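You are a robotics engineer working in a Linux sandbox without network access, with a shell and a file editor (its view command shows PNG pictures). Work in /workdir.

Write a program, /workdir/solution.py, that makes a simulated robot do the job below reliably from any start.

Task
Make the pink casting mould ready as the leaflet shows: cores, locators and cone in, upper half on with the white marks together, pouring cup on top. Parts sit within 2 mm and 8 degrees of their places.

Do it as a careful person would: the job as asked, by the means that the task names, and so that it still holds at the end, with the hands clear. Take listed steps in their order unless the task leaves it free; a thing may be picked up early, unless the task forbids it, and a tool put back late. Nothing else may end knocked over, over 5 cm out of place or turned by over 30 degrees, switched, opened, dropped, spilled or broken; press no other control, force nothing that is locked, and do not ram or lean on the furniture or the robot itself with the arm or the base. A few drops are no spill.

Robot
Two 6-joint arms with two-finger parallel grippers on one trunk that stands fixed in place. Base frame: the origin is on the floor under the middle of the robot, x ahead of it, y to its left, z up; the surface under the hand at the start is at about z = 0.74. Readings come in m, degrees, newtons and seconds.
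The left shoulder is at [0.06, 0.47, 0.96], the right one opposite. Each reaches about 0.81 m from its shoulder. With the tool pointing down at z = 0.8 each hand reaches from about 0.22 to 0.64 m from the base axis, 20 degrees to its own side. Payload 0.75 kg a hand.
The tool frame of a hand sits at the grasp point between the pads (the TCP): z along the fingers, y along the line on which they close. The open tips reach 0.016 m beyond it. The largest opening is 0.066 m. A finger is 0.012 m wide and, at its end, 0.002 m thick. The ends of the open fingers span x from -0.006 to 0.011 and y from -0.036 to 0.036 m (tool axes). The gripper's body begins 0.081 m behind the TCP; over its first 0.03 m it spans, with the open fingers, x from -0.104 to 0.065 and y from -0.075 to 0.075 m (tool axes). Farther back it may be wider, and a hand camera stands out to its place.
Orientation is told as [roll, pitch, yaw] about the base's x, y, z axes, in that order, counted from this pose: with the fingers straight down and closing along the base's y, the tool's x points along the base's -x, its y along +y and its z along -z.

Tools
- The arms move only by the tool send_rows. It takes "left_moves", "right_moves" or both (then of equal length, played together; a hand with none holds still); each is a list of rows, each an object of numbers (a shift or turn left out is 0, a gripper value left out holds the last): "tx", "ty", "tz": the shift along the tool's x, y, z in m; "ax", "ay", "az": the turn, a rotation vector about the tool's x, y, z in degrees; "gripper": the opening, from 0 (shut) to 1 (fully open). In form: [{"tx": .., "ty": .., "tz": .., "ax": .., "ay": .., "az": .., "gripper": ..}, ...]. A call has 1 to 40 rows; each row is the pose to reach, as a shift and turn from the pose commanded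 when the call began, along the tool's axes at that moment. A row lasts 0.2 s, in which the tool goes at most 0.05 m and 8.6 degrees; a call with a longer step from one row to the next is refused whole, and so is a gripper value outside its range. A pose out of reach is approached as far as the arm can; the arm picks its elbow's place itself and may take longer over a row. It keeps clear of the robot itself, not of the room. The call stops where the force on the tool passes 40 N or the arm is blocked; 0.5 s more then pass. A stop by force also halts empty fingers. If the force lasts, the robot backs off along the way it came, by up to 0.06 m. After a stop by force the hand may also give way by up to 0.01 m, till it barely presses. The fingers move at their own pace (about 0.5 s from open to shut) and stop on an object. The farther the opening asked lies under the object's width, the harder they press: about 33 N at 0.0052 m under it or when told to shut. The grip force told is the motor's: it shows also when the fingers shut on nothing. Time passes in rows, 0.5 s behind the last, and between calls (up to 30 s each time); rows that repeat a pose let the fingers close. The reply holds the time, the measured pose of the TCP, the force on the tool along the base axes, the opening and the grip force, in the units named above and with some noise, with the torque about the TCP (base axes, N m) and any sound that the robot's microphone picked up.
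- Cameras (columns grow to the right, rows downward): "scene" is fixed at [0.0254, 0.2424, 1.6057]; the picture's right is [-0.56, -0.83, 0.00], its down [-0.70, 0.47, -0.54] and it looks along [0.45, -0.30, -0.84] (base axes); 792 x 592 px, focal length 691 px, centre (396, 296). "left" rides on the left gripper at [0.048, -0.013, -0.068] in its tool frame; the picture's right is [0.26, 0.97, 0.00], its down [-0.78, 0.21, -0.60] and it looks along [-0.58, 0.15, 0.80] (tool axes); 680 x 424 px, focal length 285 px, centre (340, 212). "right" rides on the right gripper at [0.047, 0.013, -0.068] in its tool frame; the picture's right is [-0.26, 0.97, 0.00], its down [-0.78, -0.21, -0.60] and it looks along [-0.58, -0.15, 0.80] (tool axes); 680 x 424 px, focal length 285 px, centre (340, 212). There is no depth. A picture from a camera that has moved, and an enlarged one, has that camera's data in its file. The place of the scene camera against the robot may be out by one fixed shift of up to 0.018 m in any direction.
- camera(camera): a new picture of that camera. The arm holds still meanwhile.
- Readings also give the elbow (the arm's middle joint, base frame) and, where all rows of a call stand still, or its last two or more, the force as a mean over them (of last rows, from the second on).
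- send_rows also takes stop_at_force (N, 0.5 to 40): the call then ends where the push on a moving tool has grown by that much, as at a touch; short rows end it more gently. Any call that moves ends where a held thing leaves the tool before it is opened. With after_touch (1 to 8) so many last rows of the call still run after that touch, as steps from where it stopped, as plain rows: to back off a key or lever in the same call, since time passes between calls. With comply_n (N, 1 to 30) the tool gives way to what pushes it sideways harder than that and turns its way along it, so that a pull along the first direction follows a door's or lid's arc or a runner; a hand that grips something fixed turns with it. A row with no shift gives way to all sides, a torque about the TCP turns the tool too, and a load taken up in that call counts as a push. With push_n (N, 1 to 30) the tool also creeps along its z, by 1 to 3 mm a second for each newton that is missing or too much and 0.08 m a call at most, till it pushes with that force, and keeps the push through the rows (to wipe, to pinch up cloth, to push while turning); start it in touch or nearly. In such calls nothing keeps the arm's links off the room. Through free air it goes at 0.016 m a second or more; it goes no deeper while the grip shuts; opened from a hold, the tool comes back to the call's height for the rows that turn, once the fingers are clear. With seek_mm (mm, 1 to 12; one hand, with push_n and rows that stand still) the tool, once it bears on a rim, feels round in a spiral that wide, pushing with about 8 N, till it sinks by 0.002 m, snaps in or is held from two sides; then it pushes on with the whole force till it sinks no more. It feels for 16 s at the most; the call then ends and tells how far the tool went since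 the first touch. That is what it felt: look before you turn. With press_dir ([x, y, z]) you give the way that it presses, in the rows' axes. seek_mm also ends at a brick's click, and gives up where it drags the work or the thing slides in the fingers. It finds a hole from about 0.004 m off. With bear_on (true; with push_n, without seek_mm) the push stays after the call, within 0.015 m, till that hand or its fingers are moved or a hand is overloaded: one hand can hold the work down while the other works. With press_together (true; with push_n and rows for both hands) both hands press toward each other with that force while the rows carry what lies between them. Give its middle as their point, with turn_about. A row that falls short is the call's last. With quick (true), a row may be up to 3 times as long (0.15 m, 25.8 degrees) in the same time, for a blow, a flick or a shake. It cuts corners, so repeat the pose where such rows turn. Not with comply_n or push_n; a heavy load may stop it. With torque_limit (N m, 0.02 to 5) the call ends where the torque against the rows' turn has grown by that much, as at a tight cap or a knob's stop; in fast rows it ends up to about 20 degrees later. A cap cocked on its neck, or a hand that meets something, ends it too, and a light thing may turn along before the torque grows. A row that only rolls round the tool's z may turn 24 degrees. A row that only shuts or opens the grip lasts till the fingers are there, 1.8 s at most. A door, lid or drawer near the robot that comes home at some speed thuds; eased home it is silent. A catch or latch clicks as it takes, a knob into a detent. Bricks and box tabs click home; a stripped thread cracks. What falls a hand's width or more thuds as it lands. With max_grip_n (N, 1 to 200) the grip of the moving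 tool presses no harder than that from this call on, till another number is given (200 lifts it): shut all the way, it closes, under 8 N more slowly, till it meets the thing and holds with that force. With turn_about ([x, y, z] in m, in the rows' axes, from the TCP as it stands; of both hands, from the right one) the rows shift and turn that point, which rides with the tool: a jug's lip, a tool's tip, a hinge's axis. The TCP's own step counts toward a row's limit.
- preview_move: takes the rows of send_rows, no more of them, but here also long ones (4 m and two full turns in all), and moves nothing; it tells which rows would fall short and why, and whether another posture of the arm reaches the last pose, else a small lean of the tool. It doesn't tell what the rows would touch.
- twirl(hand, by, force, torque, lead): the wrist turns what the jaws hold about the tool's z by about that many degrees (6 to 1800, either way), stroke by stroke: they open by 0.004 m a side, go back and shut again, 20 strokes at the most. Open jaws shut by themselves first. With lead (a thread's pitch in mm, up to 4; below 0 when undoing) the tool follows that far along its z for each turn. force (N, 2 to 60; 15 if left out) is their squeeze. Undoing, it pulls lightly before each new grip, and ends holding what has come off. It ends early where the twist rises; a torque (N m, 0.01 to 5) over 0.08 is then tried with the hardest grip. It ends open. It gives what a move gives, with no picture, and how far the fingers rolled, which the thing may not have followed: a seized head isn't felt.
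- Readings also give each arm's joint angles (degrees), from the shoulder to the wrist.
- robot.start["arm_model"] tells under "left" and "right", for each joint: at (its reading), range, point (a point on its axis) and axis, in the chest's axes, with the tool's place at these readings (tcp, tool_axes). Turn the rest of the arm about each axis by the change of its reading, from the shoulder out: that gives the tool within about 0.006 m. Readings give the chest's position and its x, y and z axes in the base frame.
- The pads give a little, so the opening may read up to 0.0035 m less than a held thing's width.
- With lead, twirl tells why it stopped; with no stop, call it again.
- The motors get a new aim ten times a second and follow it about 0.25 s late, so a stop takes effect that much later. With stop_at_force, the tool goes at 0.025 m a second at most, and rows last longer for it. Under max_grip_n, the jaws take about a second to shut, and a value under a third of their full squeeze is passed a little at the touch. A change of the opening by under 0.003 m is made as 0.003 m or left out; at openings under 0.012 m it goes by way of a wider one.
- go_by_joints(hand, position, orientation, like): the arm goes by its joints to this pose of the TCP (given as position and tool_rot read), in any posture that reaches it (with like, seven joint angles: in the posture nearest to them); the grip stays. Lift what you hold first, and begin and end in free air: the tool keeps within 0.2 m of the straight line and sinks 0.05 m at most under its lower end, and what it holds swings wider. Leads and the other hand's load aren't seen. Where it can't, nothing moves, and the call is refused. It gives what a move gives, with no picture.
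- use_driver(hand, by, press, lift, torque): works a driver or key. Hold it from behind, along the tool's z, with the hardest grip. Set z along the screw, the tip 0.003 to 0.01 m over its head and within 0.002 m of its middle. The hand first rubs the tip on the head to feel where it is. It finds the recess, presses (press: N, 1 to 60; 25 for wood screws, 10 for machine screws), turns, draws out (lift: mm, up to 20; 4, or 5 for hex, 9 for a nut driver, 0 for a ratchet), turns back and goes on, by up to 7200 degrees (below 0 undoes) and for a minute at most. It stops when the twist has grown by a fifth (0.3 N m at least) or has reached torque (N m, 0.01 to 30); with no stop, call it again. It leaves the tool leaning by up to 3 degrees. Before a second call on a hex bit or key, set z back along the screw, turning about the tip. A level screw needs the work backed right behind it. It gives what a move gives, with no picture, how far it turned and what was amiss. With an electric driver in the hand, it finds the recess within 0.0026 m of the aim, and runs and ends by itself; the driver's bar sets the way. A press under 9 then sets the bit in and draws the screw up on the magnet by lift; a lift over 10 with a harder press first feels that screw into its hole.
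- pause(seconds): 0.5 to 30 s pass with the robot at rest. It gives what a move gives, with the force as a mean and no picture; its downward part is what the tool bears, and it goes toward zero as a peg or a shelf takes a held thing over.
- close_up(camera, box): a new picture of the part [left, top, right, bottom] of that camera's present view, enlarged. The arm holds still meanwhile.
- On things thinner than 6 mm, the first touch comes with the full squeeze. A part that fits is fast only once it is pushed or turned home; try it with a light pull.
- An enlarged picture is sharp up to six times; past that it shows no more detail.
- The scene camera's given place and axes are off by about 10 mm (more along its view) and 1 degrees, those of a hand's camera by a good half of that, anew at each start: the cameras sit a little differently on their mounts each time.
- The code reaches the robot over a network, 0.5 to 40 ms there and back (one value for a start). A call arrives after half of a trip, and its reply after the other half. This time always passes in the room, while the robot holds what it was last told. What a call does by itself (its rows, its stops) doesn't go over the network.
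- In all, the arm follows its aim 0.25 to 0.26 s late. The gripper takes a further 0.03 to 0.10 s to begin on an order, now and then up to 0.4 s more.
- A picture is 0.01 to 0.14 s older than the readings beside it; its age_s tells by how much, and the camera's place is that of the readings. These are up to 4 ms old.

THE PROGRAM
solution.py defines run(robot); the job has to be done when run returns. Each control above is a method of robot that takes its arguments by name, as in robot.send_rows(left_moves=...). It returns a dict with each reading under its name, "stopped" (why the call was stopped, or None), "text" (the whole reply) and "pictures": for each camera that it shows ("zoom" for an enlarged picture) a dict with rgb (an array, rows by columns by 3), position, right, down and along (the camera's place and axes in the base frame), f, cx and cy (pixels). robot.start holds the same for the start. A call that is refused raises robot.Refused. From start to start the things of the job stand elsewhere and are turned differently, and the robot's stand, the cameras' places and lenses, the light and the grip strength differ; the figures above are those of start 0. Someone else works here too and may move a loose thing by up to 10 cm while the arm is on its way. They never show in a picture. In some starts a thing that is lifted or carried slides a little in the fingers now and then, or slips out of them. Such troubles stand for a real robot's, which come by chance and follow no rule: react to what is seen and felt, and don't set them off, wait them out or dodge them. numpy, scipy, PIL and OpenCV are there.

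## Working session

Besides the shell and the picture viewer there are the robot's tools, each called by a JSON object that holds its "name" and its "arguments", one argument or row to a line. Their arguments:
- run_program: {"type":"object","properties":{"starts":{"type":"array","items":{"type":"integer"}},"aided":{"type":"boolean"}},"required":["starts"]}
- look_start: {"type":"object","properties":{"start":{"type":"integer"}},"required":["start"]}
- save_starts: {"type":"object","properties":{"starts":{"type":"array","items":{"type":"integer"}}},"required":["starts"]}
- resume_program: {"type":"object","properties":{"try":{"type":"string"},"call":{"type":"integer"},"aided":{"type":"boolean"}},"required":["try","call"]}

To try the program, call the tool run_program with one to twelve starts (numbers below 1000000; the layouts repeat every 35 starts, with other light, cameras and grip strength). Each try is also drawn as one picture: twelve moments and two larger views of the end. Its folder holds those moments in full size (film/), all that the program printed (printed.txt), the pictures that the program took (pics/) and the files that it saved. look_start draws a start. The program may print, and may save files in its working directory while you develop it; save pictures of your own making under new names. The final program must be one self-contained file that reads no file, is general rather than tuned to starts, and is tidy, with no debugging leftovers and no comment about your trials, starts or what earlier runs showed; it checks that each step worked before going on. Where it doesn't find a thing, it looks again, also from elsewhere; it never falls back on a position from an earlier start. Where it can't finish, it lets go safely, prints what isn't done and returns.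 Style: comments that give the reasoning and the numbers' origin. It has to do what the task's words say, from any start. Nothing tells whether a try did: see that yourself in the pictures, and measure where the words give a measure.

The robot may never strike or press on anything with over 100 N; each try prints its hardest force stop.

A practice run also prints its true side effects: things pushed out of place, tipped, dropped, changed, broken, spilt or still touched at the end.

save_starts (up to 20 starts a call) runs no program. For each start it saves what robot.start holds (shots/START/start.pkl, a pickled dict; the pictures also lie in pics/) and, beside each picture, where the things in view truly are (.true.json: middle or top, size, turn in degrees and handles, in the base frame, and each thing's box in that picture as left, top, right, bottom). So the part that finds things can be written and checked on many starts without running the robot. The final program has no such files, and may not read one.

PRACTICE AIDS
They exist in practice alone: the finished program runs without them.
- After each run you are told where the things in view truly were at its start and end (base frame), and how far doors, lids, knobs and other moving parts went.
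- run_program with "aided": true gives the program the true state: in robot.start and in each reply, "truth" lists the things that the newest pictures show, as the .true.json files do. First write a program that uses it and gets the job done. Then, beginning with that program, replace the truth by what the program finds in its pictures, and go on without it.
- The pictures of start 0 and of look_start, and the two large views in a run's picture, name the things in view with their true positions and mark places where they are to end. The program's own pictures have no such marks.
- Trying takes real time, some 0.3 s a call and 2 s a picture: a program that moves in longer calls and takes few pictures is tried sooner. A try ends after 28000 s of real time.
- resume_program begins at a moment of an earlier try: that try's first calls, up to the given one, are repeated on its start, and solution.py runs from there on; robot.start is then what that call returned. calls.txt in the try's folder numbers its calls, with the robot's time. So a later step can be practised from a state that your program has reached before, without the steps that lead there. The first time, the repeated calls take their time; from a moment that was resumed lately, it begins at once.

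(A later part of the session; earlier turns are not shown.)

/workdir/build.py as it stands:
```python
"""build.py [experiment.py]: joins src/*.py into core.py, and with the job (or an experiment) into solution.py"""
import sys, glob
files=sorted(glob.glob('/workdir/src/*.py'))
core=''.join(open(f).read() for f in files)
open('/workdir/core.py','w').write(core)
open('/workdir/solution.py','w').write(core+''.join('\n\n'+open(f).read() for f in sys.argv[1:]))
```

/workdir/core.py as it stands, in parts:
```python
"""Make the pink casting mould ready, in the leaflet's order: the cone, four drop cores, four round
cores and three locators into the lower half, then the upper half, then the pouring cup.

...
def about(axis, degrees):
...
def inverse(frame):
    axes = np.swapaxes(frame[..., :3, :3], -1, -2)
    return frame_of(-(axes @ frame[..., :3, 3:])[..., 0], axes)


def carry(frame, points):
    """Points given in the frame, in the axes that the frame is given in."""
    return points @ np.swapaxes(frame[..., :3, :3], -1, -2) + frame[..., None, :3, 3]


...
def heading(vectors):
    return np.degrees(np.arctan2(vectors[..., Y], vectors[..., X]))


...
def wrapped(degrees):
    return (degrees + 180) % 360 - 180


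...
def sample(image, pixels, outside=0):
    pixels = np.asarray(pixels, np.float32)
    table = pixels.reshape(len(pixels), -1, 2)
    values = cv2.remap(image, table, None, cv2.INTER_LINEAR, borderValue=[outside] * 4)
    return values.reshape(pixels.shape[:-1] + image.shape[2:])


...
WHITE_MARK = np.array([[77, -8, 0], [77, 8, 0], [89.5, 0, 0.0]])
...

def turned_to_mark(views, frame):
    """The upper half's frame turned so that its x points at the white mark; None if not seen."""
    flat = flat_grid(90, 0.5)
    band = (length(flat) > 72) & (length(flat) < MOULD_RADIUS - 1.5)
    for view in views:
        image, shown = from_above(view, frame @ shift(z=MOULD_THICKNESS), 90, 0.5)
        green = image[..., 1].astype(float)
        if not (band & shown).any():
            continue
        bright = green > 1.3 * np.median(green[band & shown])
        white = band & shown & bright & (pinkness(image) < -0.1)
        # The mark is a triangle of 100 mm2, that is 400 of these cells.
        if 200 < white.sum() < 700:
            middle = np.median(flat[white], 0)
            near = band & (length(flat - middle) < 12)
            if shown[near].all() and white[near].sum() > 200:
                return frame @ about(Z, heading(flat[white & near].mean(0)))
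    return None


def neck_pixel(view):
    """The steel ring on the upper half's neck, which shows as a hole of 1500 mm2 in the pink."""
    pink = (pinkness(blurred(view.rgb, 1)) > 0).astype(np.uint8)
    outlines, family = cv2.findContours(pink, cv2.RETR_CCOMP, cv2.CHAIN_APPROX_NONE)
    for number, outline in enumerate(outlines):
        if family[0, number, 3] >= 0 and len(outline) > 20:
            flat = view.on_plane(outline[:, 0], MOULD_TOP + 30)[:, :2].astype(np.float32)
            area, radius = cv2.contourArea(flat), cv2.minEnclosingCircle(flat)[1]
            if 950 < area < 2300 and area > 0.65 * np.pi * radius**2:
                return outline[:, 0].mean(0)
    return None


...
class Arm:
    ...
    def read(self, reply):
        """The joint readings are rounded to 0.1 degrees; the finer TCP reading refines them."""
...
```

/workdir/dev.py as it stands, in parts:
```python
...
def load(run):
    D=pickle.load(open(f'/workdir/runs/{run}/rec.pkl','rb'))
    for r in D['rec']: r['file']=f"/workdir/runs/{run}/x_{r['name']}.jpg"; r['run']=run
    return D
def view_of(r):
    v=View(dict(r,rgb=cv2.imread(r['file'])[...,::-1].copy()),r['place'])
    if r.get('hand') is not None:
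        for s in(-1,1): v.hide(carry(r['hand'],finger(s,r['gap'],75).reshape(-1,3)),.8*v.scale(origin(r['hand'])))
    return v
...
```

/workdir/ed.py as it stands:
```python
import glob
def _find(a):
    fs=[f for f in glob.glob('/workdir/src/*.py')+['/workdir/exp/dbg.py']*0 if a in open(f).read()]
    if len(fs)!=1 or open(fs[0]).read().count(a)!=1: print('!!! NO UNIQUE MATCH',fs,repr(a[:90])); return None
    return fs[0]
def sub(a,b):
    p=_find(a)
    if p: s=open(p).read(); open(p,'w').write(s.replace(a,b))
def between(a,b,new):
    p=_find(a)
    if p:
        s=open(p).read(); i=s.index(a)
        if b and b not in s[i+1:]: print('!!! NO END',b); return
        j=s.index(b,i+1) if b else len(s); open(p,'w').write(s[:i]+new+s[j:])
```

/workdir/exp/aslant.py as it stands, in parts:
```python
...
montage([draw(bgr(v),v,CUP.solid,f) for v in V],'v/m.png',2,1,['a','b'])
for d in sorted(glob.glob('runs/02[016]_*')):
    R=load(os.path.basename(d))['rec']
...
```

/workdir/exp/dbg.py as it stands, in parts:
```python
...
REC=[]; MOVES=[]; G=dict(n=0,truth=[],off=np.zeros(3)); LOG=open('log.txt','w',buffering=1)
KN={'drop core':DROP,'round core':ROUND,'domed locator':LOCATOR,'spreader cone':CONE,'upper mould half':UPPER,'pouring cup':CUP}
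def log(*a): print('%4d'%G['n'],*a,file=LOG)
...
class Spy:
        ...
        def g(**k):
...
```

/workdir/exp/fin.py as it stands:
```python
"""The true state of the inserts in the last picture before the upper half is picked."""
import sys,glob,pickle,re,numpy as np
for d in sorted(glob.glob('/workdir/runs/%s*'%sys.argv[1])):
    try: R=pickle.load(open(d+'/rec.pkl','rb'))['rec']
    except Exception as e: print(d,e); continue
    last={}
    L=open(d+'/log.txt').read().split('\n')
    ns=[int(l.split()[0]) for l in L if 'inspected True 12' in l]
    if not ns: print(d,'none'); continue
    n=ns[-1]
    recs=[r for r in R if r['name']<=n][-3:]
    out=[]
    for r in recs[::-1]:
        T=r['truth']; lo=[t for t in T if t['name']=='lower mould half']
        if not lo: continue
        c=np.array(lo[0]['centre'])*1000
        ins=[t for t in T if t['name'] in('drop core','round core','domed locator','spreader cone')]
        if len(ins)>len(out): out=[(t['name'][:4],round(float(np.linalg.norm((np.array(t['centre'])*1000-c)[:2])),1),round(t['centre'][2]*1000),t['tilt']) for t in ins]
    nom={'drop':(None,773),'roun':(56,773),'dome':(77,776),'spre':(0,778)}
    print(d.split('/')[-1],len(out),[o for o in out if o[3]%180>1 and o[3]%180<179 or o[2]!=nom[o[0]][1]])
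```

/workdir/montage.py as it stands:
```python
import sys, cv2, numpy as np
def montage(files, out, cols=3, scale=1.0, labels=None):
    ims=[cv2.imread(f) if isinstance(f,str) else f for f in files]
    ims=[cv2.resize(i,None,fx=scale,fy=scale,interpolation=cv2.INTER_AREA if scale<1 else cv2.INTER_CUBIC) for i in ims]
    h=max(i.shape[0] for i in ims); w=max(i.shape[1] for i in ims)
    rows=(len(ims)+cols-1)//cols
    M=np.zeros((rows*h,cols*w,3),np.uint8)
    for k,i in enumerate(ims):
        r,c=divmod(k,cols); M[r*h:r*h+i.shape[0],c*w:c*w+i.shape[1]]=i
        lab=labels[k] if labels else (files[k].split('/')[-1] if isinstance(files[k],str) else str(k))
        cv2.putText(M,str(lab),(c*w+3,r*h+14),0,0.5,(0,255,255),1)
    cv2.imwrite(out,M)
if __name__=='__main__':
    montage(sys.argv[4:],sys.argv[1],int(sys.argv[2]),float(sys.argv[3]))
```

```bash
cd /workdir && cp core.py old/core_028.py && cat > e6.py <<'EOF'
from ed import *
between('''        # The mark is a triangle of 100 mm2, that is 400''','''def neck_pixel''','''        # The mark is a triangle of 100 mm2, that is 400 of these cells. As a finger may hide some
        # of it, a triangle of points is turned till most of them lie on white and few on pink.
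        if 150 < white.sum() < 700:
            turns = heading(np.median(flat[white], 0)) + np.arange(-8, 8, 0.1)
            shares = np.array([(a, b, 12 - a - b) for a in range(13) for b in range(13 - a)])
            points = carry(about(Z, turns), (shares + 1 / 3) / 13 @ WHITE_MARK)
            votes = (2 * white - band * shown).astype(np.float32)
            scores = sample(votes, (points[..., :2] + 90) / 0.5).mean(1)
            if scores.max() > 0.4:
                return frame @ about(Z, turns[scores > scores.max() - 0.03].mean())
    return None


''')
EOF
python e6.py; python build.py exp/dbg.py; cat > exp/mk2.py <<'EOF'
from dev import *
import re
src=open('old/core_028.py').read(); ns=dict(globals()); exec(src[src.index('def turned_to_mark'):src.index('def neck_pixel')],ns); oldf=ns['turned_to_mark']
rows=[]
for d in sorted(glob.glob('runs/02[016]_*')):
    R=load(os.path.basename(d))['rec']
    for r in R:
        if not(r['fits'] and r['fits'][-1][0]=='upper half' and 'seen' not in r): continue
        T={t['name']:t for t in r['truth']}
        if 'upper mould half' not in T: continue
        v=view_of(r); f=v.place@r['fits'][-1][1]; a=oldf([v],f); b=turned_to_mark([v],f); t=T['upper mould half']; t=t.get('turn',t.get('yaw'))-90
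        H=lambda g: np.nan if g is None else wrapped(heading(g[:3,0])-t)
        rows.append((d[5:],r['name'],r['gap']<60,r['side'],H(a),H(b),heading((inverse(f)@r['hand'])[:3,0])))
for held in (False,True):
    A=np.array([x[4:6] for x in rows if x[2]==held]); print('held',held,len(A),'found',(~np.isnan(A)).sum(0),'mean',np.nanmean(A,0),'sd',np.nanstd(A,0),'max',np.nanmax(abs(A),0),'diff sd',np.nanstd(A[:,0]-A[:,1]),np.nanmean(A[:,0]-A[:,1]))
print([(x[0],x[1],x[3],round(x[6])) for x in rows if x[2] and np.isnan(x[5])])
print([(x[0],x[1],round(x[5],1)) for x in rows if abs(x[5])>2])
print([(x[1],round(x[5],1)) for x in rows if x[0]=='026_start62'])
EOF
./py exp/mk2.py
```

```text
held False 190 found [189 190] mean [-0.16 -0.17] sd [0.54 0.55] max [1.99 2.04] diff sd 0.03719465475710022 0.002199586171538568
held True 122 found [ 66 121] mean [-0.09 -0.15] sd [0.42 0.4 ] max [1.04 1.  ] diff sd 0.026223020743065224 0.004106801652625336
[('020_start38', 500, 'right', -150)]
[('021_start51', 561, np.float64(-2.0))]
[(69, np.float64(0.3)), (72, np.float64(0.1)), (472, np.float64(0.2)), (478, np.float64(-0.0)), (482, np.float64(0.3)), (492, np.float64(0.6)), (494, np.float64(0.4)), (503, np.float64(-0.1)), (505, np.float64(0.0)), (508, np.float64(0.1)), (514, np.float64(-0.1)), (517, np.float64(-0.2)), (520, np.float64(-0.1)), (533, np.float64(0.2)), (536, np.float64(0.1)), (544, np.float64(0.0)), (550, np.float64(-0.4)), (553, np.float64(0.0)), (565, np.float64(0.3)), (570, np.float64(-0.3)), (573, np.float64(0.8))]
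```

{"name": "run_program", "arguments": {
  "starts": [64,65,66,67,68,69,70,71,72,73,74,75],
  "aided": true
}}

```text
start 64: the program ran to its end; ended at 843 s after 540 calls; force stops 0; side effects: none; picture: runs/029_start64/film.png
truly, at the start (base frame, m): lower mould half middle [0.41, -0.073, 0.762], turned -90.0 degrees; drop core middle [0.321, 0.048, 0.763], turned 86.0 degrees; drop core middle [0.297, -0.077, 0.763], turned -57.0 degrees; drop core middle [0.324, 0.142, 0.763], turned 140.0 degrees; drop core middle [0.511, 0.057, 0.763], turned 9.0 degrees; round core middle [0.274, 0.033, 0.751], turned -58.0 degrees; round core middle [0.413, 0.158, 0.763], turned 124.0 degrees; round core middle [0.282, 0.242, 0.751], turned -6.0 degrees; round core middle [0.356, 0.046, 0.763], turned 126.0 degrees; domed locator middle [0.367, 0.157, 0.762], turned -170.0 degrees; domed locator middle [0.397, 0.076, 0.762], turned -64.0 degrees; domed locator middle [0.529, 0.1, 0.762], turned 178.0 degrees; spreader cone middle [0.34, 0.089, 0.764], turned -133.0 degrees; upper mould half middle [0.41, -0.298, 0.773], turned -55.0 degrees; pouring cup middle [0.48, 0.162, 0.775], turned 119.0 degrees; folded work t-shirt middle [0.422, 0.441, 0.769], turned -89.0 degrees
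truly, at the end (base frame, m): lower mould half middle [0.41, -0.073, 0.762], turned -90.0 degrees; spreader cone middle [0.41, -0.073, 0.778], turned -168.0 degrees; upper mould half middle [0.411, -0.072, 0.793], turned -90.0 degrees; pouring cup middle [0.411, -0.072, 0.823], turned 71.0 degrees; folded work t-shirt middle [0.422, 0.441, 0.769], turned -89.0 degrees; folded work t-shirt middle [0.428, 0.433, 0.749], turned -91.0 degrees; polishing cloth middle [0.458, -0.547, 0.756], its own corners [[0.374, -0.513, 0.741], [0.354, -0.595, 0.742], [0.524, -0.545, 0.741], [0.495, -0.422, 0.741]], 32% lying open
442 ASIDE locator
449 LOSE locator [ 330. -200.  762.] lean 0
540 END 1390s cpu 34s pics 161 c1.11 d1 d1 d1 d1.01 r1 r1 r1 r1 l1 l1.11 l0 l1 u1 p1

start 65: the program ran to its end; ended at 1028 s after 644 calls; force stops 0; side effects: none; picture: runs/029_start65/film.png
truly, at the start (base frame, m): lower mould half middle [0.41, -0.023, 0.762], turned -90.0 degrees; drop core middle [0.332, 0.112, 0.763], turned -80.0 degrees; drop core middle [0.272, 0.067, 0.745], turned 90.0 degrees; drop core middle [0.428, 0.236, 0.763], turned 122.0 degrees; drop core middle [0.482, 0.154, 0.763], turned 80.0 degrees; round core middle [0.291, -0.101, 0.763], turned 45.0 degrees; round core middle [0.439, 0.278, 0.763], turned 128.0 degrees; round core middle [0.298, 0.278, 0.763], turned 86.0 degrees; round core middle [0.427, 0.102, 0.763], turned 73.0 degrees; domed locator middle [0.308, 0.176, 0.762], turned -106.0 degrees; domed locator middle [0.382, 0.112, 0.762], turned -90.0 degrees; domed locator middle [0.295, 0.011, 0.762], turned 161.0 degrees; spreader cone middle [0.525, 0.137, 0.764], turned 64.0 degrees; upper mould half middle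 [0.41, -0.248, 0.773], turned -55.0 degrees; pouring cup middle [0.529, 0.248, 0.775], turned 36.0 degrees; mould board middle [0.41, -0.023, 0.753], turned -90.0 degrees
truly, at the end (base frame, m): lower mould half middle [0.41, -0.023, 0.762], turned -90.0 degrees; spreader cone middle [0.41, -0.023, 0.778], turned 36.0 degrees; upper mould half middle [0.41, -0.023, 0.793], turned -91.0 degrees; pouring cup middle [0.41, -0.023, 0.823], turned 103.0 degrees; folded work t-shirt middle [0.422, 0.491, 0.769], turned -89.0 degrees; folded work t-shirt middle [0.428, 0.483, 0.749], turned -91.0 degrees; polishing cloth middle [0.458, -0.497, 0.756], its own corners [[0.374, -0.463, 0.741], [0.354, -0.545, 0.742], [0.524, -0.495, 0.741], [0.495, -0.372, 0.741]], 32% lying open
143 missing {'locator': 1}
250 ASIDE drop core
256 LOSE drop core [341. 150. 759.] lean 90
271 CANNOT PUT
299   confirm drop core 0.09 False [ 0.7  0.6  0.4  0.  -0.  -1.5] TRUE [ 6.3 -1.1 -1.6] t90
299 LOSE drop core [390. 250. 758.] lean 90
644 END 1708s cpu 79s pics 190 c1 d1 d1 d1 d1 r1 r1 r1 r1 l1.01 l1.01 l1.11 u1 p1

start 66: the program ran to its end; ended at 760 s after 528 calls; force stops 0; side effects: none; picture: runs/029_start66/film.png
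truly, at the start (base frame, m): lower mould half middle [0.324, -0.016, 0.762], turned -92.0 degrees; drop core middle [0.45, 0.065, 0.763], turned 51.0 degrees; drop core middle [0.384, 0.158, 0.763], turned -115.0 degrees; drop core middle [0.412, 0.269, 0.763], turned 47.0 degrees; drop core middle [0.549, 0.046, 0.751], turned -160.0 degrees; round core middle [0.465, 0.118, 0.763], turned 90.0 degrees; round core middle [0.353, 0.21, 0.763], turned 1.0 degrees; round core middle [0.361, 0.277, 0.763], turned 57.0 degrees; round core middle [0.338, 0.116, 0.763], turned -135.0 degrees; domed locator middle [0.494, 0.222, 0.762], turned 77.0 degrees; domed locator middle [0.403, 0.099, 0.762], turned -16.0 degrees; domed locator middle [0.517, 0.088, 0.762], turned 108.0 degrees; spreader cone middle [0.488, 0.05, 0.764], turned -100.0 degrees; upper mould half middle [0.461, -0.264, 0.773], turned -90.0 degrees; pouring cup middle [0.572, 0.27, 0.76], turned -3.0 degrees; mould board middle [0.41, -0.023, 0.753], turned -90.0 degrees
truly, at the end (base frame, m): lower mould half middle [0.324, -0.017, 0.762], turned -92.0 degrees; spreader cone middle [0.324, -0.016, 0.778], turned -101.0 degrees; upper mould half middle [0.324, -0.017, 0.793], turned -92.0 degrees; pouring cup middle [0.323, -0.017, 0.823], turned -48.0 degrees; folded work t-shirt middle [0.422, 0.491, 0.769], turned -89.0 degrees; folded work t-shirt middle [0.428, 0.483, 0.749], turned -91.0 degrees; polishing cloth middle [0.458, -0.497, 0.756], its own corners [[0.374, -0.463, 0.741], [0.354, -0.545, 0.742], [0.524, -0.495, 0.741], [0.495, -0.372, 0.741]], 32% lying open
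161   confirm drop core 0.01 False [-0.2  2.1  0.   0.   0.  -0.6] TRUE [-14. -64.  -0.] t0
161 LOSE drop core [456.  60. 763.] lean 0
528 END 1265s cpu 35s pics 165 c1 d1.11 d1 d1.11 d1 r1 r1 r1 r1 l1 l1.01 l1 u1 p1

start 67: the program ran to its end; ended at 1038 s after 661 calls; force stops 0; side effects: none; picture: runs/029_start67/film.png
truly, at the start (base frame, m): lower mould half middle [0.46, -0.073, 0.762], turned -90.0 degrees; drop core middle [0.382, 0.062, 0.763], turned -80.0 degrees; drop core middle [0.321, 0.026, 0.751], turned -76.0 degrees; drop core middle [0.356, 0.237, 0.763], turned -76.0 degrees; drop core middle [0.328, -0.02, 0.745], turned 87.0 degrees; round core middle [0.523, 0.062, 0.763], turned 21.0 degrees; round core middle [0.479, 0.205, 0.763], turned 120.0 degrees; round core middle [0.312, 0.149, 0.747], turned -91.0 degrees; round core middle [0.484, 0.062, 0.763], turned -90.0 degrees; domed locator middle [0.43, 0.233, 0.762], turned 85.0 degrees; domed locator middle [0.432, 0.062, 0.762], turned -90.0 degrees; domed locator middle [0.488, -0.196, 0.762], turned -130.0 degrees; spreader cone middle [0.434, 0.102, 0.764], turned -91.0 degrees; upper mould half middle [0.509, -0.322, 0.773], turned -92.0 degrees; pouring cup middle [0.568, 0.182, 0.775], turned 117.0 degrees; mould board middle [0.46, -0.073, 0.753], turned -90.0 degrees
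truly, at the end (base frame, m): lower mould half middle [0.463, -0.074, 0.762], turned -89.0 degrees; spreader cone middle [0.463, -0.073, 0.778], turned -138.0 degrees; upper mould half middle [0.463, -0.073, 0.793], turned -89.0 degrees; pouring cup middle [0.464, -0.073, 0.823], turned 147.0 degrees; folded work t-shirt middle [0.472, 0.441, 0.769], turned -89.0 degrees; folded work t-shirt middle [0.478, 0.433, 0.749], turned -91.0 degrees; polishing cloth middle [0.508, -0.547, 0.756], its own corners [[0.424, -0.513, 0.741], [0.404, -0.595, 0.742], [0.574, -0.545, 0.741], [0.545, -0.422, 0.741]], 32% lying open
258 ASIDE drop core
264 LOSE drop core [ 381. -168.  764.] lean 90
289   confirm drop core 0.12 False [-1.2 -0.7 -0.1 -0.  -0.  -3.8] TRUE [13.2  0.3 -1. ] t90
289 LOSE drop core [ 381. -271.  758.] lean 90
661 END 1808s cpu 66s pics 183 c1.11 d1.11 d1 d1 d2.12 r1 r1 r1 r2 l1 l2.01 l1 u1 p1

start 68: the program ran to its end; ended at 1213 s after 754 calls; force stops 0; side effects: none; picture: runs/029_start68/film.png
truly, at the start (base frame, m): lower mould half middle [0.46, -0.023, 0.762], turned -90.0 degrees; drop core middle [0.382, 0.112, 0.763], turned -80.0 degrees; drop core middle [0.342, 0.153, 0.763], turned 109.0 degrees; drop core middle [0.538, 0.203, 0.763], turned -48.0 degrees; drop core middle [0.571, 0.159, 0.763], turned -173.0 degrees; round core middle [0.322, 0.077, 0.747], turned -89.0 degrees; round core middle [0.39, 0.244, 0.763], turned -70.0 degrees; round core middle [0.497, 0.221, 0.763], turned 13.0 degrees; round core middle [0.468, 0.09, 0.763], turned -36.0 degrees; domed locator middle [0.431, 0.282, 0.762], turned 129.0 degrees; domed locator middle [0.432, 0.112, 0.762], turned -90.0 degrees; domed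 locator middle [0.627, -0.073, 0.747], turned 118.0 degrees; spreader cone middle [0.542, 0.109, 0.764], turned -46.0 degrees; upper mould half middle [0.493, -0.262, 0.773], turned 95.0 degrees; pouring cup middle [0.562, 0.269, 0.775], turned -176.0 degrees; mould board middle [0.46, -0.023, 0.753], turned -90.0 degrees
truly, at the end (base frame, m): lower mould half middle [0.461, -0.025, 0.762], turned -90.0 degrees; spreader cone middle [0.461, -0.024, 0.778], turned -52.0 degrees; upper mould half middle [0.46, -0.025, 0.793], turned -90.0 degrees; pouring cup middle [0.46, -0.024, 0.823], turned 150.0 degrees; folded work t-shirt middle [0.472, 0.491, 0.769], turned -89.0 degrees; folded work t-shirt middle [0.478, 0.483, 0.749], turned -91.0 degrees; polishing cloth middle [0.508, -0.497, 0.756], its own corners [[0.424, -0.463, 0.741], [0.404, -0.545, 0.742], [0.574, -0.495, 0.741], [0.545, -0.372, 0.741]], 32% lying open
214 STOPPED send_rows stopped in row 6 (left hand): the held thing left the tool; the commande
215 restate left [-0.1 -1.5 -1.1 -0.2  0.9  0.4]
216 NO GRIP gap 0.0
216 LOSE drop core [460. -24. 762.] lean 7
301 missing {'drop core': 1}
337   confirm drop core 0.27 False [ 0.3 -0.  -0.6 -2.9 -2.4  0.8] TRUE [ 2.3 -1.4 -3.7] t6
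337 LOSE drop core [428.  11. 779.] lean 9
754 END 1948s cpu 57s pics 231 c1 d2.22 d1 d1 d1 r1 r1 r1 r1 l2.01 l1.01 l1 u1 p1.01

start 69: the program ran to its end; ended at 1179 s after 777 calls; force stops 0; side effects: none; picture: runs/029_start69/film.png
truly, at the start (base frame, m): lower mould half middle [0.41, -0.023, 0.762], turned -90.0 degrees; drop core middle [0.332, 0.112, 0.763], turned -80.0 degrees; drop core middle [0.558, 0.093, 0.745], turned -89.0 degrees; drop core middle [0.305, 0.247, 0.763], turned -49.0 degrees; drop core middle [0.436, 0.159, 0.763], turned -90.0 degrees; round core middle [0.291, 0.009, 0.763], turned -29.0 degrees; round core middle [0.362, 0.166, 0.763], turned -130.0 degrees; round core middle [0.529, 0.243, 0.763], turned 64.0 degrees; round core middle [0.451, 0.119, 0.763], turned -50.0 degrees; domed locator middle [0.366, 0.271, 0.762], turned 91.0 degrees; domed locator middle [0.382, 0.112, 0.762], turned -90.0 degrees; domed locator middle [0.299, 0.126, 0.762], turned -81.0 degrees; spreader cone middle [0.569, -0.096, 0.75], turned 128.0 degrees; upper mould half middle [0.455, -0.228, 0.773], turned 179.0 degrees; pouring cup middle [0.432, 0.214, 0.775], turned -144.0 degrees; mould board middle [0.41, -0.023, 0.753], turned -90.0 degrees
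truly, at the end (base frame, m): lower mould half middle [0.411, -0.023, 0.762], turned -90.0 degrees; spreader cone middle [0.411, -0.023, 0.778], turned 132.0 degrees; upper mould half middle [0.411, -0.023, 0.793], turned -89.0 degrees; pouring cup middle [0.412, -0.023, 0.823], turned -160.0 degrees; folded work t-shirt middle [0.422, 0.491, 0.769], turned -89.0 degrees; folded work t-shirt middle [0.428, 0.483, 0.749], turned -91.0 degrees; polishing cloth middle [0.458, -0.497, 0.756], its own corners [[0.374, -0.463, 0.741], [0.354, -0.545, 0.742], [0.524, -0.495, 0.741], [0.495, -0.372, 0.741]], 32% lying open
142 missing {'round core': 1}
284 CANNOT PUT
315 CANNOT PUT
315 CANNOT PUT
356 CANNOT PUT
356 CANNOT PUT
401 CANNOT PUT
777 END 2036s cpu 55s pics 220 c3.02 d1 d1 d1.01 d1.11 d1 d1.11 d1 r1 r1 r1 r1.01 l1 l1.11 l1

start 70: the program ran to its end; ended at 1039 s after 661 calls; force stops 0; side effects: none; picture: runs/029_start70/film.png
truly, at the start (base frame, m): lower mould half middle [0.46, -0.073, 0.762], turned -90.0 degrees; drop core middle [0.366, 0.066, 0.763], turned -53.0 degrees; drop core middle [0.329, -0.07, 0.751], turned 151.0 degrees; drop core middle [0.59, 0.225, 0.751], turned -28.0 degrees; drop core middle [0.325, 0.099, 0.751], turned 86.0 degrees; round core middle [0.344, -0.036, 0.763], turned -156.0 degrees; round core middle [0.347, 0.148, 0.763], turned 153.0 degrees; round core middle [0.403, 0.225, 0.763], turned 16.0 degrees; round core middle [0.484, 0.062, 0.763], turned -90.0 degrees; domed locator middle [0.445, 0.151, 0.762], turned -55.0 degrees; domed locator middle [0.417, 0.064, 0.762], turned 44.0 degrees; domed locator middle [0.56, 0.074, 0.762], turned -57.0 degrees; spreader cone middle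 [0.618, 0.028, 0.75], turned 142.0 degrees; upper mould half middle [0.515, -0.301, 0.773], turned 16.0 degrees; pouring cup middle [0.497, 0.215, 0.775], turned -152.0 degrees; folded work t-shirt middle [0.472, 0.441, 0.769], turned -89.0 degrees
truly, at the end (base frame, m): lower mould half middle [0.462, -0.075, 0.762], turned -91.0 degrees; spreader cone middle [0.462, -0.075, 0.778], turned 137.0 degrees; upper mould half middle [0.462, -0.074, 0.793], turned -91.0 degrees; pouring cup middle [0.462, -0.074, 0.823], turned -64.0 degrees; folded work t-shirt middle [0.472, 0.441, 0.769], turned -89.0 degrees; folded work t-shirt middle [0.478, 0.433, 0.749], turned -91.0 degrees; polishing cloth middle [0.508, -0.547, 0.756], its own corners [[0.424, -0.513, 0.741], [0.404, -0.595, 0.742], [0.574, -0.545, 0.741], [0.545, -0.422, 0.741]], 32% lying open
156 ASIDE cone
163 LOSE cone [380. 180. 762.] lean 137
300 CANNOT PUT
661 END 1704s cpu 40s pics 177 c1 d1 d1 d1.11 d1.01 d1.01 r1 r1.01 r1 r1.11 l1 l1.01 l1 u1 p1

start 71: the program ran to its end; ended at 1197 s after 742 calls; force stops 0; side effects: none; picture: runs/029_start71/film.png
truly, at the start (base frame, m): lower mould half middle [0.46, -0.073, 0.762], turned -90.0 degrees; drop core middle [0.383, 0.077, 0.763], turned 39.0 degrees; drop core middle [0.434, 0.108, 0.763], turned -115.0 degrees; drop core middle [0.346, 0.114, 0.763], turned -131.0 degrees; drop core middle [0.598, -0.143, 0.745], turned -82.0 degrees; round core middle [0.329, -0.012, 0.751], turned 172.0 degrees; round core middle [0.42, 0.169, 0.763], turned 77.0 degrees; round core middle [0.576, 0.146, 0.763], turned 155.0 degrees; round core middle [0.472, 0.073, 0.763], turned 64.0 degrees; domed locator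 middle [0.474, 0.148, 0.762], turned 9.0 degrees; domed locator middle [0.432, 0.062, 0.762], turned -90.0 degrees; domed locator middle [0.319, -0.081, 0.747], turned 91.0 degrees; spreader cone middle [0.563, 0.071, 0.764], turned 140.0 degrees; upper mould half middle [0.46, -0.298, 0.773], turned -55.0 degrees; pouring cup middle [0.53, 0.207, 0.775], turned -90.0 degrees; mould board middle [0.46, -0.073, 0.753], turned -90.0 degrees
truly, at the end (base frame, m): lower mould half middle [0.458, -0.071, 0.762], turned -90.0 degrees; spreader cone middle [0.458, -0.071, 0.778], turned 118.0 degrees; upper mould half middle [0.458, -0.07, 0.793], turned -90.0 degrees; pouring cup middle [0.458, -0.07, 0.823], turned -37.0 degrees; folded work t-shirt middle [0.472, 0.441, 0.769], turned -89.0 degrees; folded work t-shirt middle [0.478, 0.433, 0.749], turned -91.0 degrees; polishing cloth middle [0.508, -0.547, 0.756], its own corners [[0.424, -0.513, 0.741], [0.404, -0.595, 0.742], [0.574, -0.545, 0.741], [0.545, -0.422, 0.741]], 32% lying open
252 ASIDE drop core
258 LOSE drop core [ 371. -198.  763.] lean 90
288 STOPPED send_rows stopped in row 5 (left hand): the held thing left the tool; the commande
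289 restate left [-0.  -1.4 -0.5 -1.2  0.   1.1]
290 NO GRIP gap 0.0
290 LOSE drop core [368.  90. 762.] lean 90
441 CANNOT PUT
742 END 2000s cpu 64s pics 200 c1.11 d1 d1 d1 d1 r1 r1 r1 r1 r1 l1 l1.11 l1.11 u1 u2 p1

start 72: the program ran to its end; ended at 941 s after 593 calls; force stops 0; side effects: none; picture: runs/029_start72/film.png
truly, at the start (base frame, m): lower mould half middle [0.41, -0.073, 0.762], turned -90.0 degrees; drop core middle [0.331, 0.075, 0.763], turned -133.0 degrees; drop core middle [0.267, -0.084, 0.749], turned -89.0 degrees; drop core middle [0.41, 0.125, 0.763], turned -25.0 degrees; drop core middle [0.265, 0.035, 0.749], turned -92.0 degrees; round core middle [0.454, 0.104, 0.763], turned -131.0 degrees; round core middle [0.526, 0.202, 0.763], turned -110.0 degrees; round core middle [0.293, 0.184, 0.763], turned -124.0 degrees; round core middle [0.454, 0.054, 0.763], turned 50.0 degrees; domed locator middle [0.281, 0.128, 0.75], turned -147.0 degrees; domed locator middle [0.382, 0.062, 0.762], turned -90.0 degrees; domed locator middle [0.523, -0.104, 0.762], turned -52.0 degrees; spreader cone middle [0.545, 0.062, 0.757], turned -93.0 degrees; upper mould half middle [0.41, -0.298, 0.773], turned -55.0 degrees; pouring cup middle [0.453, 0.19, 0.775], turned 114.0 degrees; mould board middle [0.41, -0.073, 0.753], turned -90.0 degrees
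truly, at the end (base frame, m): lower mould half middle [0.41, -0.073, 0.762], turned -90.0 degrees; spreader cone middle [0.41, -0.073, 0.778], turned 7.0 degrees; upper mould half middle [0.41, -0.073, 0.793], turned -90.0 degrees; pouring cup middle [0.411, -0.073, 0.823], turned 138.0 degrees; folded work t-shirt middle [0.422, 0.441, 0.769], turned -89.0 degrees; folded work t-shirt middle [0.428, 0.433, 0.749], turned -91.0 degrees; polishing cloth middle [0.458, -0.547, 0.756], its own corners [[0.374, -0.513, 0.741], [0.354, -0.595, 0.742], [0.524, -0.545, 0.741], [0.495, -0.422, 0.741]], 32% lying open
136   confirm cone 0.11 False [ 2.2 -0.7 -0.6 -0.5 -0.6  1.1] TRUE [ 41.4 -29.7  -4.3] t0
136 LOSE cone [547.  58. 757.] lean 36
593 END 1478s cpu 42s pics 175 c1 d1 d2 d1 d1 r1 r1 r1 r1 l1.01 l1 l1 u1 p1

start 73: the program ran to its end; ended at 1020 s after 665 calls; force stops 0; side effects: none; picture: runs/029_start73/film.png
truly, at the start (base frame, m): lower mould half middle [0.41, 0.027, 0.762], turned -90.0 degrees; drop core middle [0.332, 0.162, 0.763], turned -80.0 degrees; drop core middle [0.551, 0.195, 0.751], turned -133.0 degrees; drop core middle [0.3, 0.233, 0.763], turned 149.0 degrees; drop core middle [0.272, 0.062, 0.751], turned -100.0 degrees; round core middle [0.539, 0.033, 0.751], turned 124.0 degrees; round core middle [0.417, 0.327, 0.763], turned 99.0 degrees; round core middle [0.51, 0.253, 0.763], turned -97.0 degrees; round core middle [0.434, 0.162, 0.763], turned -90.0 degrees; domed locator middle [0.472, 0.217, 0.762], turned 143.0 degrees; domed locator middle [0.382, 0.162, 0.762], turned -90.0 degrees; domed locator middle [0.509, -0.089, 0.762], turned 100.0 degrees; spreader cone middle [0.543, -0.005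, 0.752], turned 173.0 degrees; upper mould half middle [0.378, -0.193, 0.773], turned 9.0 degrees; pouring cup middle [0.304, 0.316, 0.775], turned -111.0 degrees; mould board middle [0.41, 0.027, 0.753], turned -90.0 degrees
truly, at the end (base frame, m): lower mould half middle [0.41, 0.028, 0.762], turned -91.0 degrees; spreader cone middle [0.41, 0.028, 0.778], turned -162.0 degrees; upper mould half middle [0.409, 0.028, 0.793], turned -91.0 degrees; pouring cup middle [0.409, 0.028, 0.823], turned -172.0 degrees; folded work t-shirt middle [0.422, 0.541, 0.769], turned -89.0 degrees; polishing cloth middle [0.458, -0.447, 0.756], its own corners [[0.374, -0.413, 0.741], [0.354, -0.495, 0.742], [0.524, -0.445, 0.741], [0.495, -0.322, 0.741]], 32% lying open; folded work t-shirt middle [0.428, 0.533, 0.749], turned -91.0 degrees
164 missing {'round core': 1}
173 ASIDE cone
179 LOSE cone [ 479. -271.  764.] lean 0
292 ASIDE drop core
298 LOSE drop core [439. 260. 763.] lean 0
665 END 1786s cpu 48s pics 200 c1 d1 d1 d1 d5.11 r1 r1 r1 r1.11 l1.11 l1 l1.01 u2.01 p1

start 74: the program ran to its end; ended at 817 s after 547 calls; force stops 0; side effects: none; picture: runs/029_start74/film.png
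truly, at the start (base frame, m): lower mould half middle [0.41, 0.027, 0.762], turned -90.0 degrees; drop core middle [0.317, 0.177, 0.763], turned -103.0 degrees; drop core middle [0.547, 0.203, 0.749], turned 94.0 degrees; drop core middle [0.324, 0.222, 0.763], turned -20.0 degrees; drop core middle [0.516, 0.152, 0.763], turned 34.0 degrees; round core middle [0.297, 0.142, 0.763], turned -33.0 degrees; round core middle [0.423, 0.338, 0.763], turned -139.0 degrees; round core middle [0.299, 0.339, 0.763], turned 13.0 degrees; round core middle [0.455, 0.158, 0.763], turned -29.0 degrees; domed locator middle [0.308, 0.259, 0.762], turned 3.0 degrees; domed locator middle [0.38, 0.143, 0.762], turned 76.0 degrees; domed locator middle [0.529, 0.027, 0.762], turned 74.0 degrees; spreader cone middle [0.486, 0.209, 0.764], turned -90.0 degrees; upper mould half middle [0.393, -0.214, 0.773], turned -6.0 degrees; pouring cup middle [0.513, 0.313, 0.775], turned -15.0 degrees; mould board middle [0.41, 0.027, 0.753], turned -90.0 degrees
truly, at the end (base frame, m): lower mould half middle [0.41, 0.027, 0.762], turned -90.0 degrees; spreader cone middle [0.41, 0.028, 0.778], turned -73.0 degrees; upper mould half middle [0.411, 0.028, 0.793], turned -90.0 degrees; pouring cup middle [0.41, 0.028, 0.823], turned -83.0 degrees; folded work t-shirt middle [0.422, 0.541, 0.769], turned -89.0 degrees; polishing cloth middle [0.458, -0.447, 0.756], its own corners [[0.374, -0.413, 0.741], [0.354, -0.495, 0.742], [0.524, -0.445, 0.741], [0.495, -0.322, 0.741]], 32% lying open; folded work t-shirt middle [0.428, 0.533, 0.749], turned -91.0 degrees
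416   learn left [11.2  8.4 -3.4 -7.9  6.6 -9.5] False
416 LOSE locator [483.  -2. 776.] lean 0
547 END 1384s cpu 43s pics 165 c1 d1.01 d1 d1 d1.11 r1 r1 r1 r1 l1.11 l1 l1 u2.12 p1

start 75: the program ran to its end; ended at 884 s after 590 calls; force stops 0; side effects: none; picture: runs/029_start75/film.png
truly, at the start (base frame, m): lower mould half middle [0.41, -0.023, 0.762], turned -90.0 degrees; drop core middle [0.332, 0.112, 0.763], turned -80.0 degrees; drop core middle [0.493, 0.121, 0.763], turned 142.0 degrees; drop core middle [0.511, 0.195, 0.763], turned -76.0 degrees; drop core middle [0.276, 0.025, 0.751], turned -72.0 degrees; round core middle [0.278, 0.107, 0.751], turned 106.0 degrees; round core middle [0.431, 0.29, 0.763], turned 121.0 degrees; round core middle [0.31, 0.26, 0.763], turned 116.0 degrees; round core middle [0.434, 0.112, 0.763], turned -90.0 degrees; domed locator middle [0.349, 0.232, 0.762], turned 26.0 degrees; domed locator middle [0.364, 0.11, 0.762], turned -69.0 degrees; domed locator middle [0.556, -0.069, 0.747], turned 89.0 degrees; spreader cone middle [0.564, -0.009, 0.75], turned 144.0 degrees; upper mould half middle [0.333, -0.259, 0.773], turned 80.0 degrees; pouring cup middle [0.441, 0.208, 0.775], turned -120.0 degrees; mould board middle [0.41, -0.023, 0.753], turned -90.0 degrees
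truly, at the end (base frame, m): lower mould half middle [0.411, -0.023, 0.762], turned -90.0 degrees; spreader cone middle [0.411, -0.023, 0.778], turned 19.0 degrees; upper mould half middle [0.41, -0.023, 0.793], turned -90.0 degrees; pouring cup middle [0.41, -0.023, 0.823], turned -104.0 degrees; folded work t-shirt middle [0.422, 0.491, 0.769], turned -89.0 degrees; folded work t-shirt middle [0.428, 0.483, 0.749], turned -91.0 degrees; polishing cloth middle [0.458, -0.497, 0.756], its own corners [[0.374, -0.463, 0.741], [0.354, -0.545, 0.742], [0.524, -0.495, 0.741], [0.495, -0.372, 0.741]], 32% lying open
155 ASIDE cone
162 LOSE cone [ 320. -130.  762.] lean 137
521 LOSE locator [479. -48. 776.] lean 0
590 END 1445s cpu 38s pics 170 c1 d1.11 d1 d1.01 d1 r1 r1.01 r1 r2 l1 l1 l1.11 u1 p1
```

```bash
cd /workdir; cp -r src old/029; ./py exp/fin.py 029 | tr '\n' ' '; echo; grep -v TEXT runs/029_start74/log.txt | awk '$1>=408 && $1<=430' | grep -v "seated [dr]" | cut -c1-150; echo; grep -v TEXT runs/029_start71/log.txt | awk '$1>=640 && $1<=715' | grep -v "seated\|learn\|restate" | cut -c1-150; grep -l "out of reach\|leant" runs/029*/log.txt runs/026*/log.txt
```

```text
029_start64 12 [] 029_start65 12 [] 029_start66 12 [] 029_start67 12 [] 029_start68 12 [] 029_start69 12 [] 029_start70 12 [] 029_start71 12 [] 029_start72 12 [] 029_start73 12 [] 029_start74 12 [] 029_start75 12 [] 
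 408   push [ 0.2 -0.2 -0.1  0.   0.  -0. ] dt 3
 410 STOPPED send_rows stopped in row 4 (left hand): it sank and bears again, or is held from two sides; the commanded pose is now the measured one
 410 restate left [-0.  -0.4 -0.7 -0.  -0.  -0. ]
 411   seek [-1.3  0.8 -5.3 -0.2 -0.1  0.2] dt 10
 412   held 0.85 0.88 0.88 [-0.3  0.1  0.3 -0.4  1.3  0.2] gap 12.5 TRUE [-0.6  0.1 -0.4] t3
 412   down True [-0.4  0.   0.6] [-0.1  0.1  0.4  0.8  0.1  0.4] [-2.3, 2.3, 2.4] TRUE [-0.6  0.1 -0.4] t3
 416   learn left [11.2  8.4 -3.4 -7.9  6.6 -9.5] False
 416   mould not seen
 416 LOSE locator [483.  -2. 776.] lean 0
 416 inspect
 418   learn left [ 0.  -0.2  0.3  0.1  0.  -0. ] True
 420   learn left [-0.4  0.1 -0.   0.1  0.1 -0. ] True
 420   seated cone True 0.96 0.96 0.2 0.4 TRUE [-0.4 -0.4  0. ] t0
 420   seated locator False 0.21 0.69 0.3 3.0 TRUE [145.   -1.2   0. ] t0
 420   seated locator True 0.96 0.97 0.3 0.6 TRUE [ 0.3 -1.   0. ] t0
 420   seated locator False 0.13 0.81 0.1 9.1 TRUE [-56.8  43.2 -14. ] t0
 420 inspected True 10
 420 PICK locator [381. 141. 762.] lean 0 left tilt 0 camup roll -0 width 13.9 
 422   confirm locator 0.89 True [ 0.2 -0.2 -0.5  0.   0.   0. ] TRUE [-1.  -0.2  0.5] t0
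 424   settle [ 0.4 -0.4  1. ] -> [ 0.4 -0.4  1.   0.  -0.2 -0.1] 0
 426   gap 12.8
 427   held 0.88 0.88 0.88 [ 0.1  0.  -0.7  0.3  0.3 -0. ] gap 12.8 TRUE [-1.3 -0.7  0.4] t0
 427 INSERT locator [-26.3 -72.4  -6. ] tilt 1 camdown
 428   carried [ 0.1  1.7  0.3  0.2 -0.   0.1] tq 7.8
 429   learn left [ 0.4 -0.1  0.   0.1 -0.1  0. ] True

 641   held 0.76 0.76 0.70 [ 0.  -0.1  0.  -0.   0.  -0. ] gap 43.1 TRUE [-1.4  1.  -0.4] t1
 647   swing from [0.8 1.9 5.5] calls 5 to [-1.  -0.2  8.4]
 649   held 0.76 0.70 0.76 [ 0.   0.1 -0.  -0.   0.1  0.1] gap 43.1 TRUE [-1.5  1.7 -0.7] t0
 649   down True [-0.2 -0.1  0.6] [-0.1 -0.2  0.7 -0.1  0.5 -0.4] [-2.5, -2.5, -2.7] TRUE [-1.5  1.7 -0.7] t0
 652 LOSE upper half [452. -78. 793.] lean 0
 657   upper [452.9 -77.1 770.1] lean 2.4 score 0.52 TRUE [-2.7  0.2  2. ] t0
 657 PICK upper half [454. -77. 793.] lean 0 right tilt 25 camup roll 0 width 43.4 
 660   confirm upper half 0.80 True [-0.7 -1.   0.4  0.   0.   0. ] TRUE [-2.1  1.2 -0.4] t0
 663   settle [0.1 1.3 2.2] -> [-0.6 -0.9 -0.6 -0.   0.1 -0. ] 1
 665   lift tq 10.3 [ 0.9  1.1 40.3  0.2 -0.1  0. ] 1
 665   gap 43.1
 665 ASIDE upper half
 666   carried [ 1.   0.5  0.2 -0.1 -0.1 -0.1] tq 7.6
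 666 SET DOWN upper half [ 430. -310.  773.] lean 0 tilt 25
 671   at [-0.4 -0.4  0.   0.   0.   0. ]
 671 LOSE upper half [ 430. -310.  773.] lean 0
 676   upper [ 430.3 -310.3  751.4] lean 0.3 score 0.59 TRUE [1.7 1.3 0.6] t0
 676 inspect
 681 inspected True 12
 681 PICK upper half [ 430. -310.  773.] lean 0 right tilt 20 camup roll -0 width 43.4 
 683   confirm upper half 0.80 True [-0.9  0.2 -0.3  0.   0.   0. ] TRUE [2.6 1.1 0.3] t0
 686   settle [ 1.1 -0.5  2. ] -> [ 0.3  0.   0.6 -0.  -0.4  0.1] 1
 688   lift tq 7.7 [ 0.5  0.9 62.1  0.2 -0.   0. ] 1
 688   gap 43.1
 689   held 0.80 0.80 0.80 [ 0.1  0.   0.5 -0.3 -0.1  0.6] gap 43.1 TRUE [ 2.3  0.7 -0.1] t0
 689 INSERT upper half [0. 0. 0.] tilt 20 camup
 690   carried [ 1.4  0.9  2.5  0.4 -0.3  0.2] tq 10.4
 692   held 0.79 0.78 0.78 [-0.   0.  -0.   0.  -0.1 -0. ] gap 43.1 TRUE [-2.   1.1  0.3] t1
 693   swing from [1.6 1.5 8.2] calls 1 to [-0.2 -0.2 10.2]
 696   held 0.76 0.76 0.76 [-0.5  0.  -0.3 -0.2 -1.5  0.5] gap 43.1 TRUE [-1.9  1.   0.4] t1
 696   down False [3.  2.  9.5] [ 2.1  1.4  9.6 -0.1  0.7 -0.4] [-9.9, -8.6, 13.0] TRUE [-1.9  1.   0.4] t1
 698   held 0.77 0.77 0.77 [-0.1 -0.   0.1  0.1 -0.3  0. ] gap 43.1 TRUE [-2.4  1.7  0. ] t1
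 701   swing from [2.  2.  5.5] calls 3 to [-0.4 -0.4  8.5]
 703   held 0.77 0.77 0.77 [ 0.1 -0.  -0.1 -0.1  0.  -0. ] gap 43.1 TRUE [-1.7  1.4  0.4] t0
 703   down True [0.1 0.  0.5] [ 0.1  0.   0.6 -0.   0.3 -0.1] [0.7, 1.2, -3.5] TRUE [-1.7  1.4  0.4] t0
 706 LOSE upper half [453. -78. 793.] lean 0
 711   upper [452.5 -76.9 773. ] lean 0.6 score 0.59 TRUE [-1.4  1.  -1. ] t0
 711 PICK pouring cup [526. 200. 775.] lean 0 left tilt 30 camdown roll 0 width 52.0 
 714   confirm pouring cup 0.72 True [ 2.2 -0.8  0.5  0.   0.   0. ] TRUE [-4.6  1.8 -0.5] t0
```

```bash
cd /workdir && grep -v TEXT runs/029_start69/log.txt | awk '$1>=262 && $1<=362' | grep  "PICK\|INSERT\|CANNOT\|SET DOWN\| down \|ASIDE\|swing\|seek" | cut -c1-140; grep -v TEXT runs/029_start73/log.txt | grep -A40 "INSERT drop" | grep "INSERT\| down \|swing\|seek" | sed -n '10,24p' | cut -c1-140
```

```text
 266 SET DOWN drop core [320.  70. 759.] lean 90 tilt 21
 271 PICK drop core [319.  70. 759.] lean 90 right tilt 20 camdown roll -0 width 22.0 
 284 CANNOT PUT
 287 SET DOWN drop core [ 320. -320.  758.] lean 90 tilt 53
 292 PICK drop core [ 320. -320.  758.] lean 90 right tilt 40 camdown roll -0 width 16.8 
 301 INSERT drop core [-36.8  36.8 -10. ] tilt 43 camup
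 311   swing from [1.7 2.7 5.3] calls 3 to [1.1 0.5 9.3]
 315   down False [2.8 1.1 8.5] [ 1.   0.6  8.7 -0.3  5.3  2.1] [-0.9, -0.5, 3.4] TRUE [-3.5  0.2  0.4] t171
 315 CANNOT PUT
 315 CANNOT PUT
 322 SET DOWN drop core [ 330. -270.  763.] lean 0 tilt 54
 327 PICK drop core [ 330. -270.  763.] lean 0 right tilt 0 camup roll 0 width 12.7 
 335 INSERT drop core [ 36.8  36.8 -10. ] tilt 0 camdown
 347   swing from [1.8 1.  4.7] calls 5 to [0.6 0.7 9.1]
 353   seek [ 3.7 -8.7 -2.8  0.5  0.2  0.1] dt 18
 356   down False [ 6.4 -4.7  4.6] [ 6.4 -0.9 10.1 13.1 -5.7 46. ] [-3.0, -3.3, 11.7] TRUE [-1.3  0.7  0.1] t177
 356 CANNOT PUT
 356 CANNOT PUT
 358 INSERT drop core [ 36.8  36.8 -10. ] tilt 8 camdown
 309 INSERT drop core [-36.8  36.8 -10. ] tilt 16 camdown
 319   swing from [ 1.1 -2.2  6. ] calls 3 to [ 1.  -0.9  9.7]
 325   seek [-3.5  2.9 -3.6  0.1 -0.6  0.4] dt 18
 328   down False [0.1 0.5 5.4] [ 1.  -0.5  6.5 -0.2 -1.   8.6] [-2.3, 3.7, 11.1] TRUE [-1.3  1.4  1.3] t18
 336   swing from [ 1.  -0.7  5.6] calls 4 to [-0.7  0.7  6.9]
 339   down False [ 1.4 -3.8  3.8] [  0.9  -2.8   4.6   2.8   1.8 -40.9] [1.3, -2.1, 8.6] TRUE [-2.8  5.6  4.5] t11
 344   swing from [ 0.2 -0.1  2.9] calls 2 to [-0.3  0.4  7.2]
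 347   down False [ 1.9 -1.4  6.2] [ 1.4 -1.   6.2  0.5  1.2 -0.1] [-3.0, 4.5, 7.2] TRUE [-5.6  2.2  4. ] t9
 354   swing from [ 1.4 -0.6  4.5] calls 4 to [-0.1  0.4  6.9]
 357   down False [ 3.4 -1.6  5.9] [ 1.7 -0.6  7.   1.5  1.2 -6. ] [-0.3, 1.0, 8.0] TRUE [-4.6  1.   2. ] t9
 366   swing from [-0.4 -1.6  4.4] calls 5 to [-0.7  0.6  6. ]
 368   down True [-0.3  0.6  0.5] [-0.2  0.6  0.4  0.6 -0.5 -0.8] [-0.9, 1.2, 3.7] TRUE [-1.6  1.6 -0.3] t1
 379 INSERT round core [  0.  56. -10.] tilt 20 camdown
```

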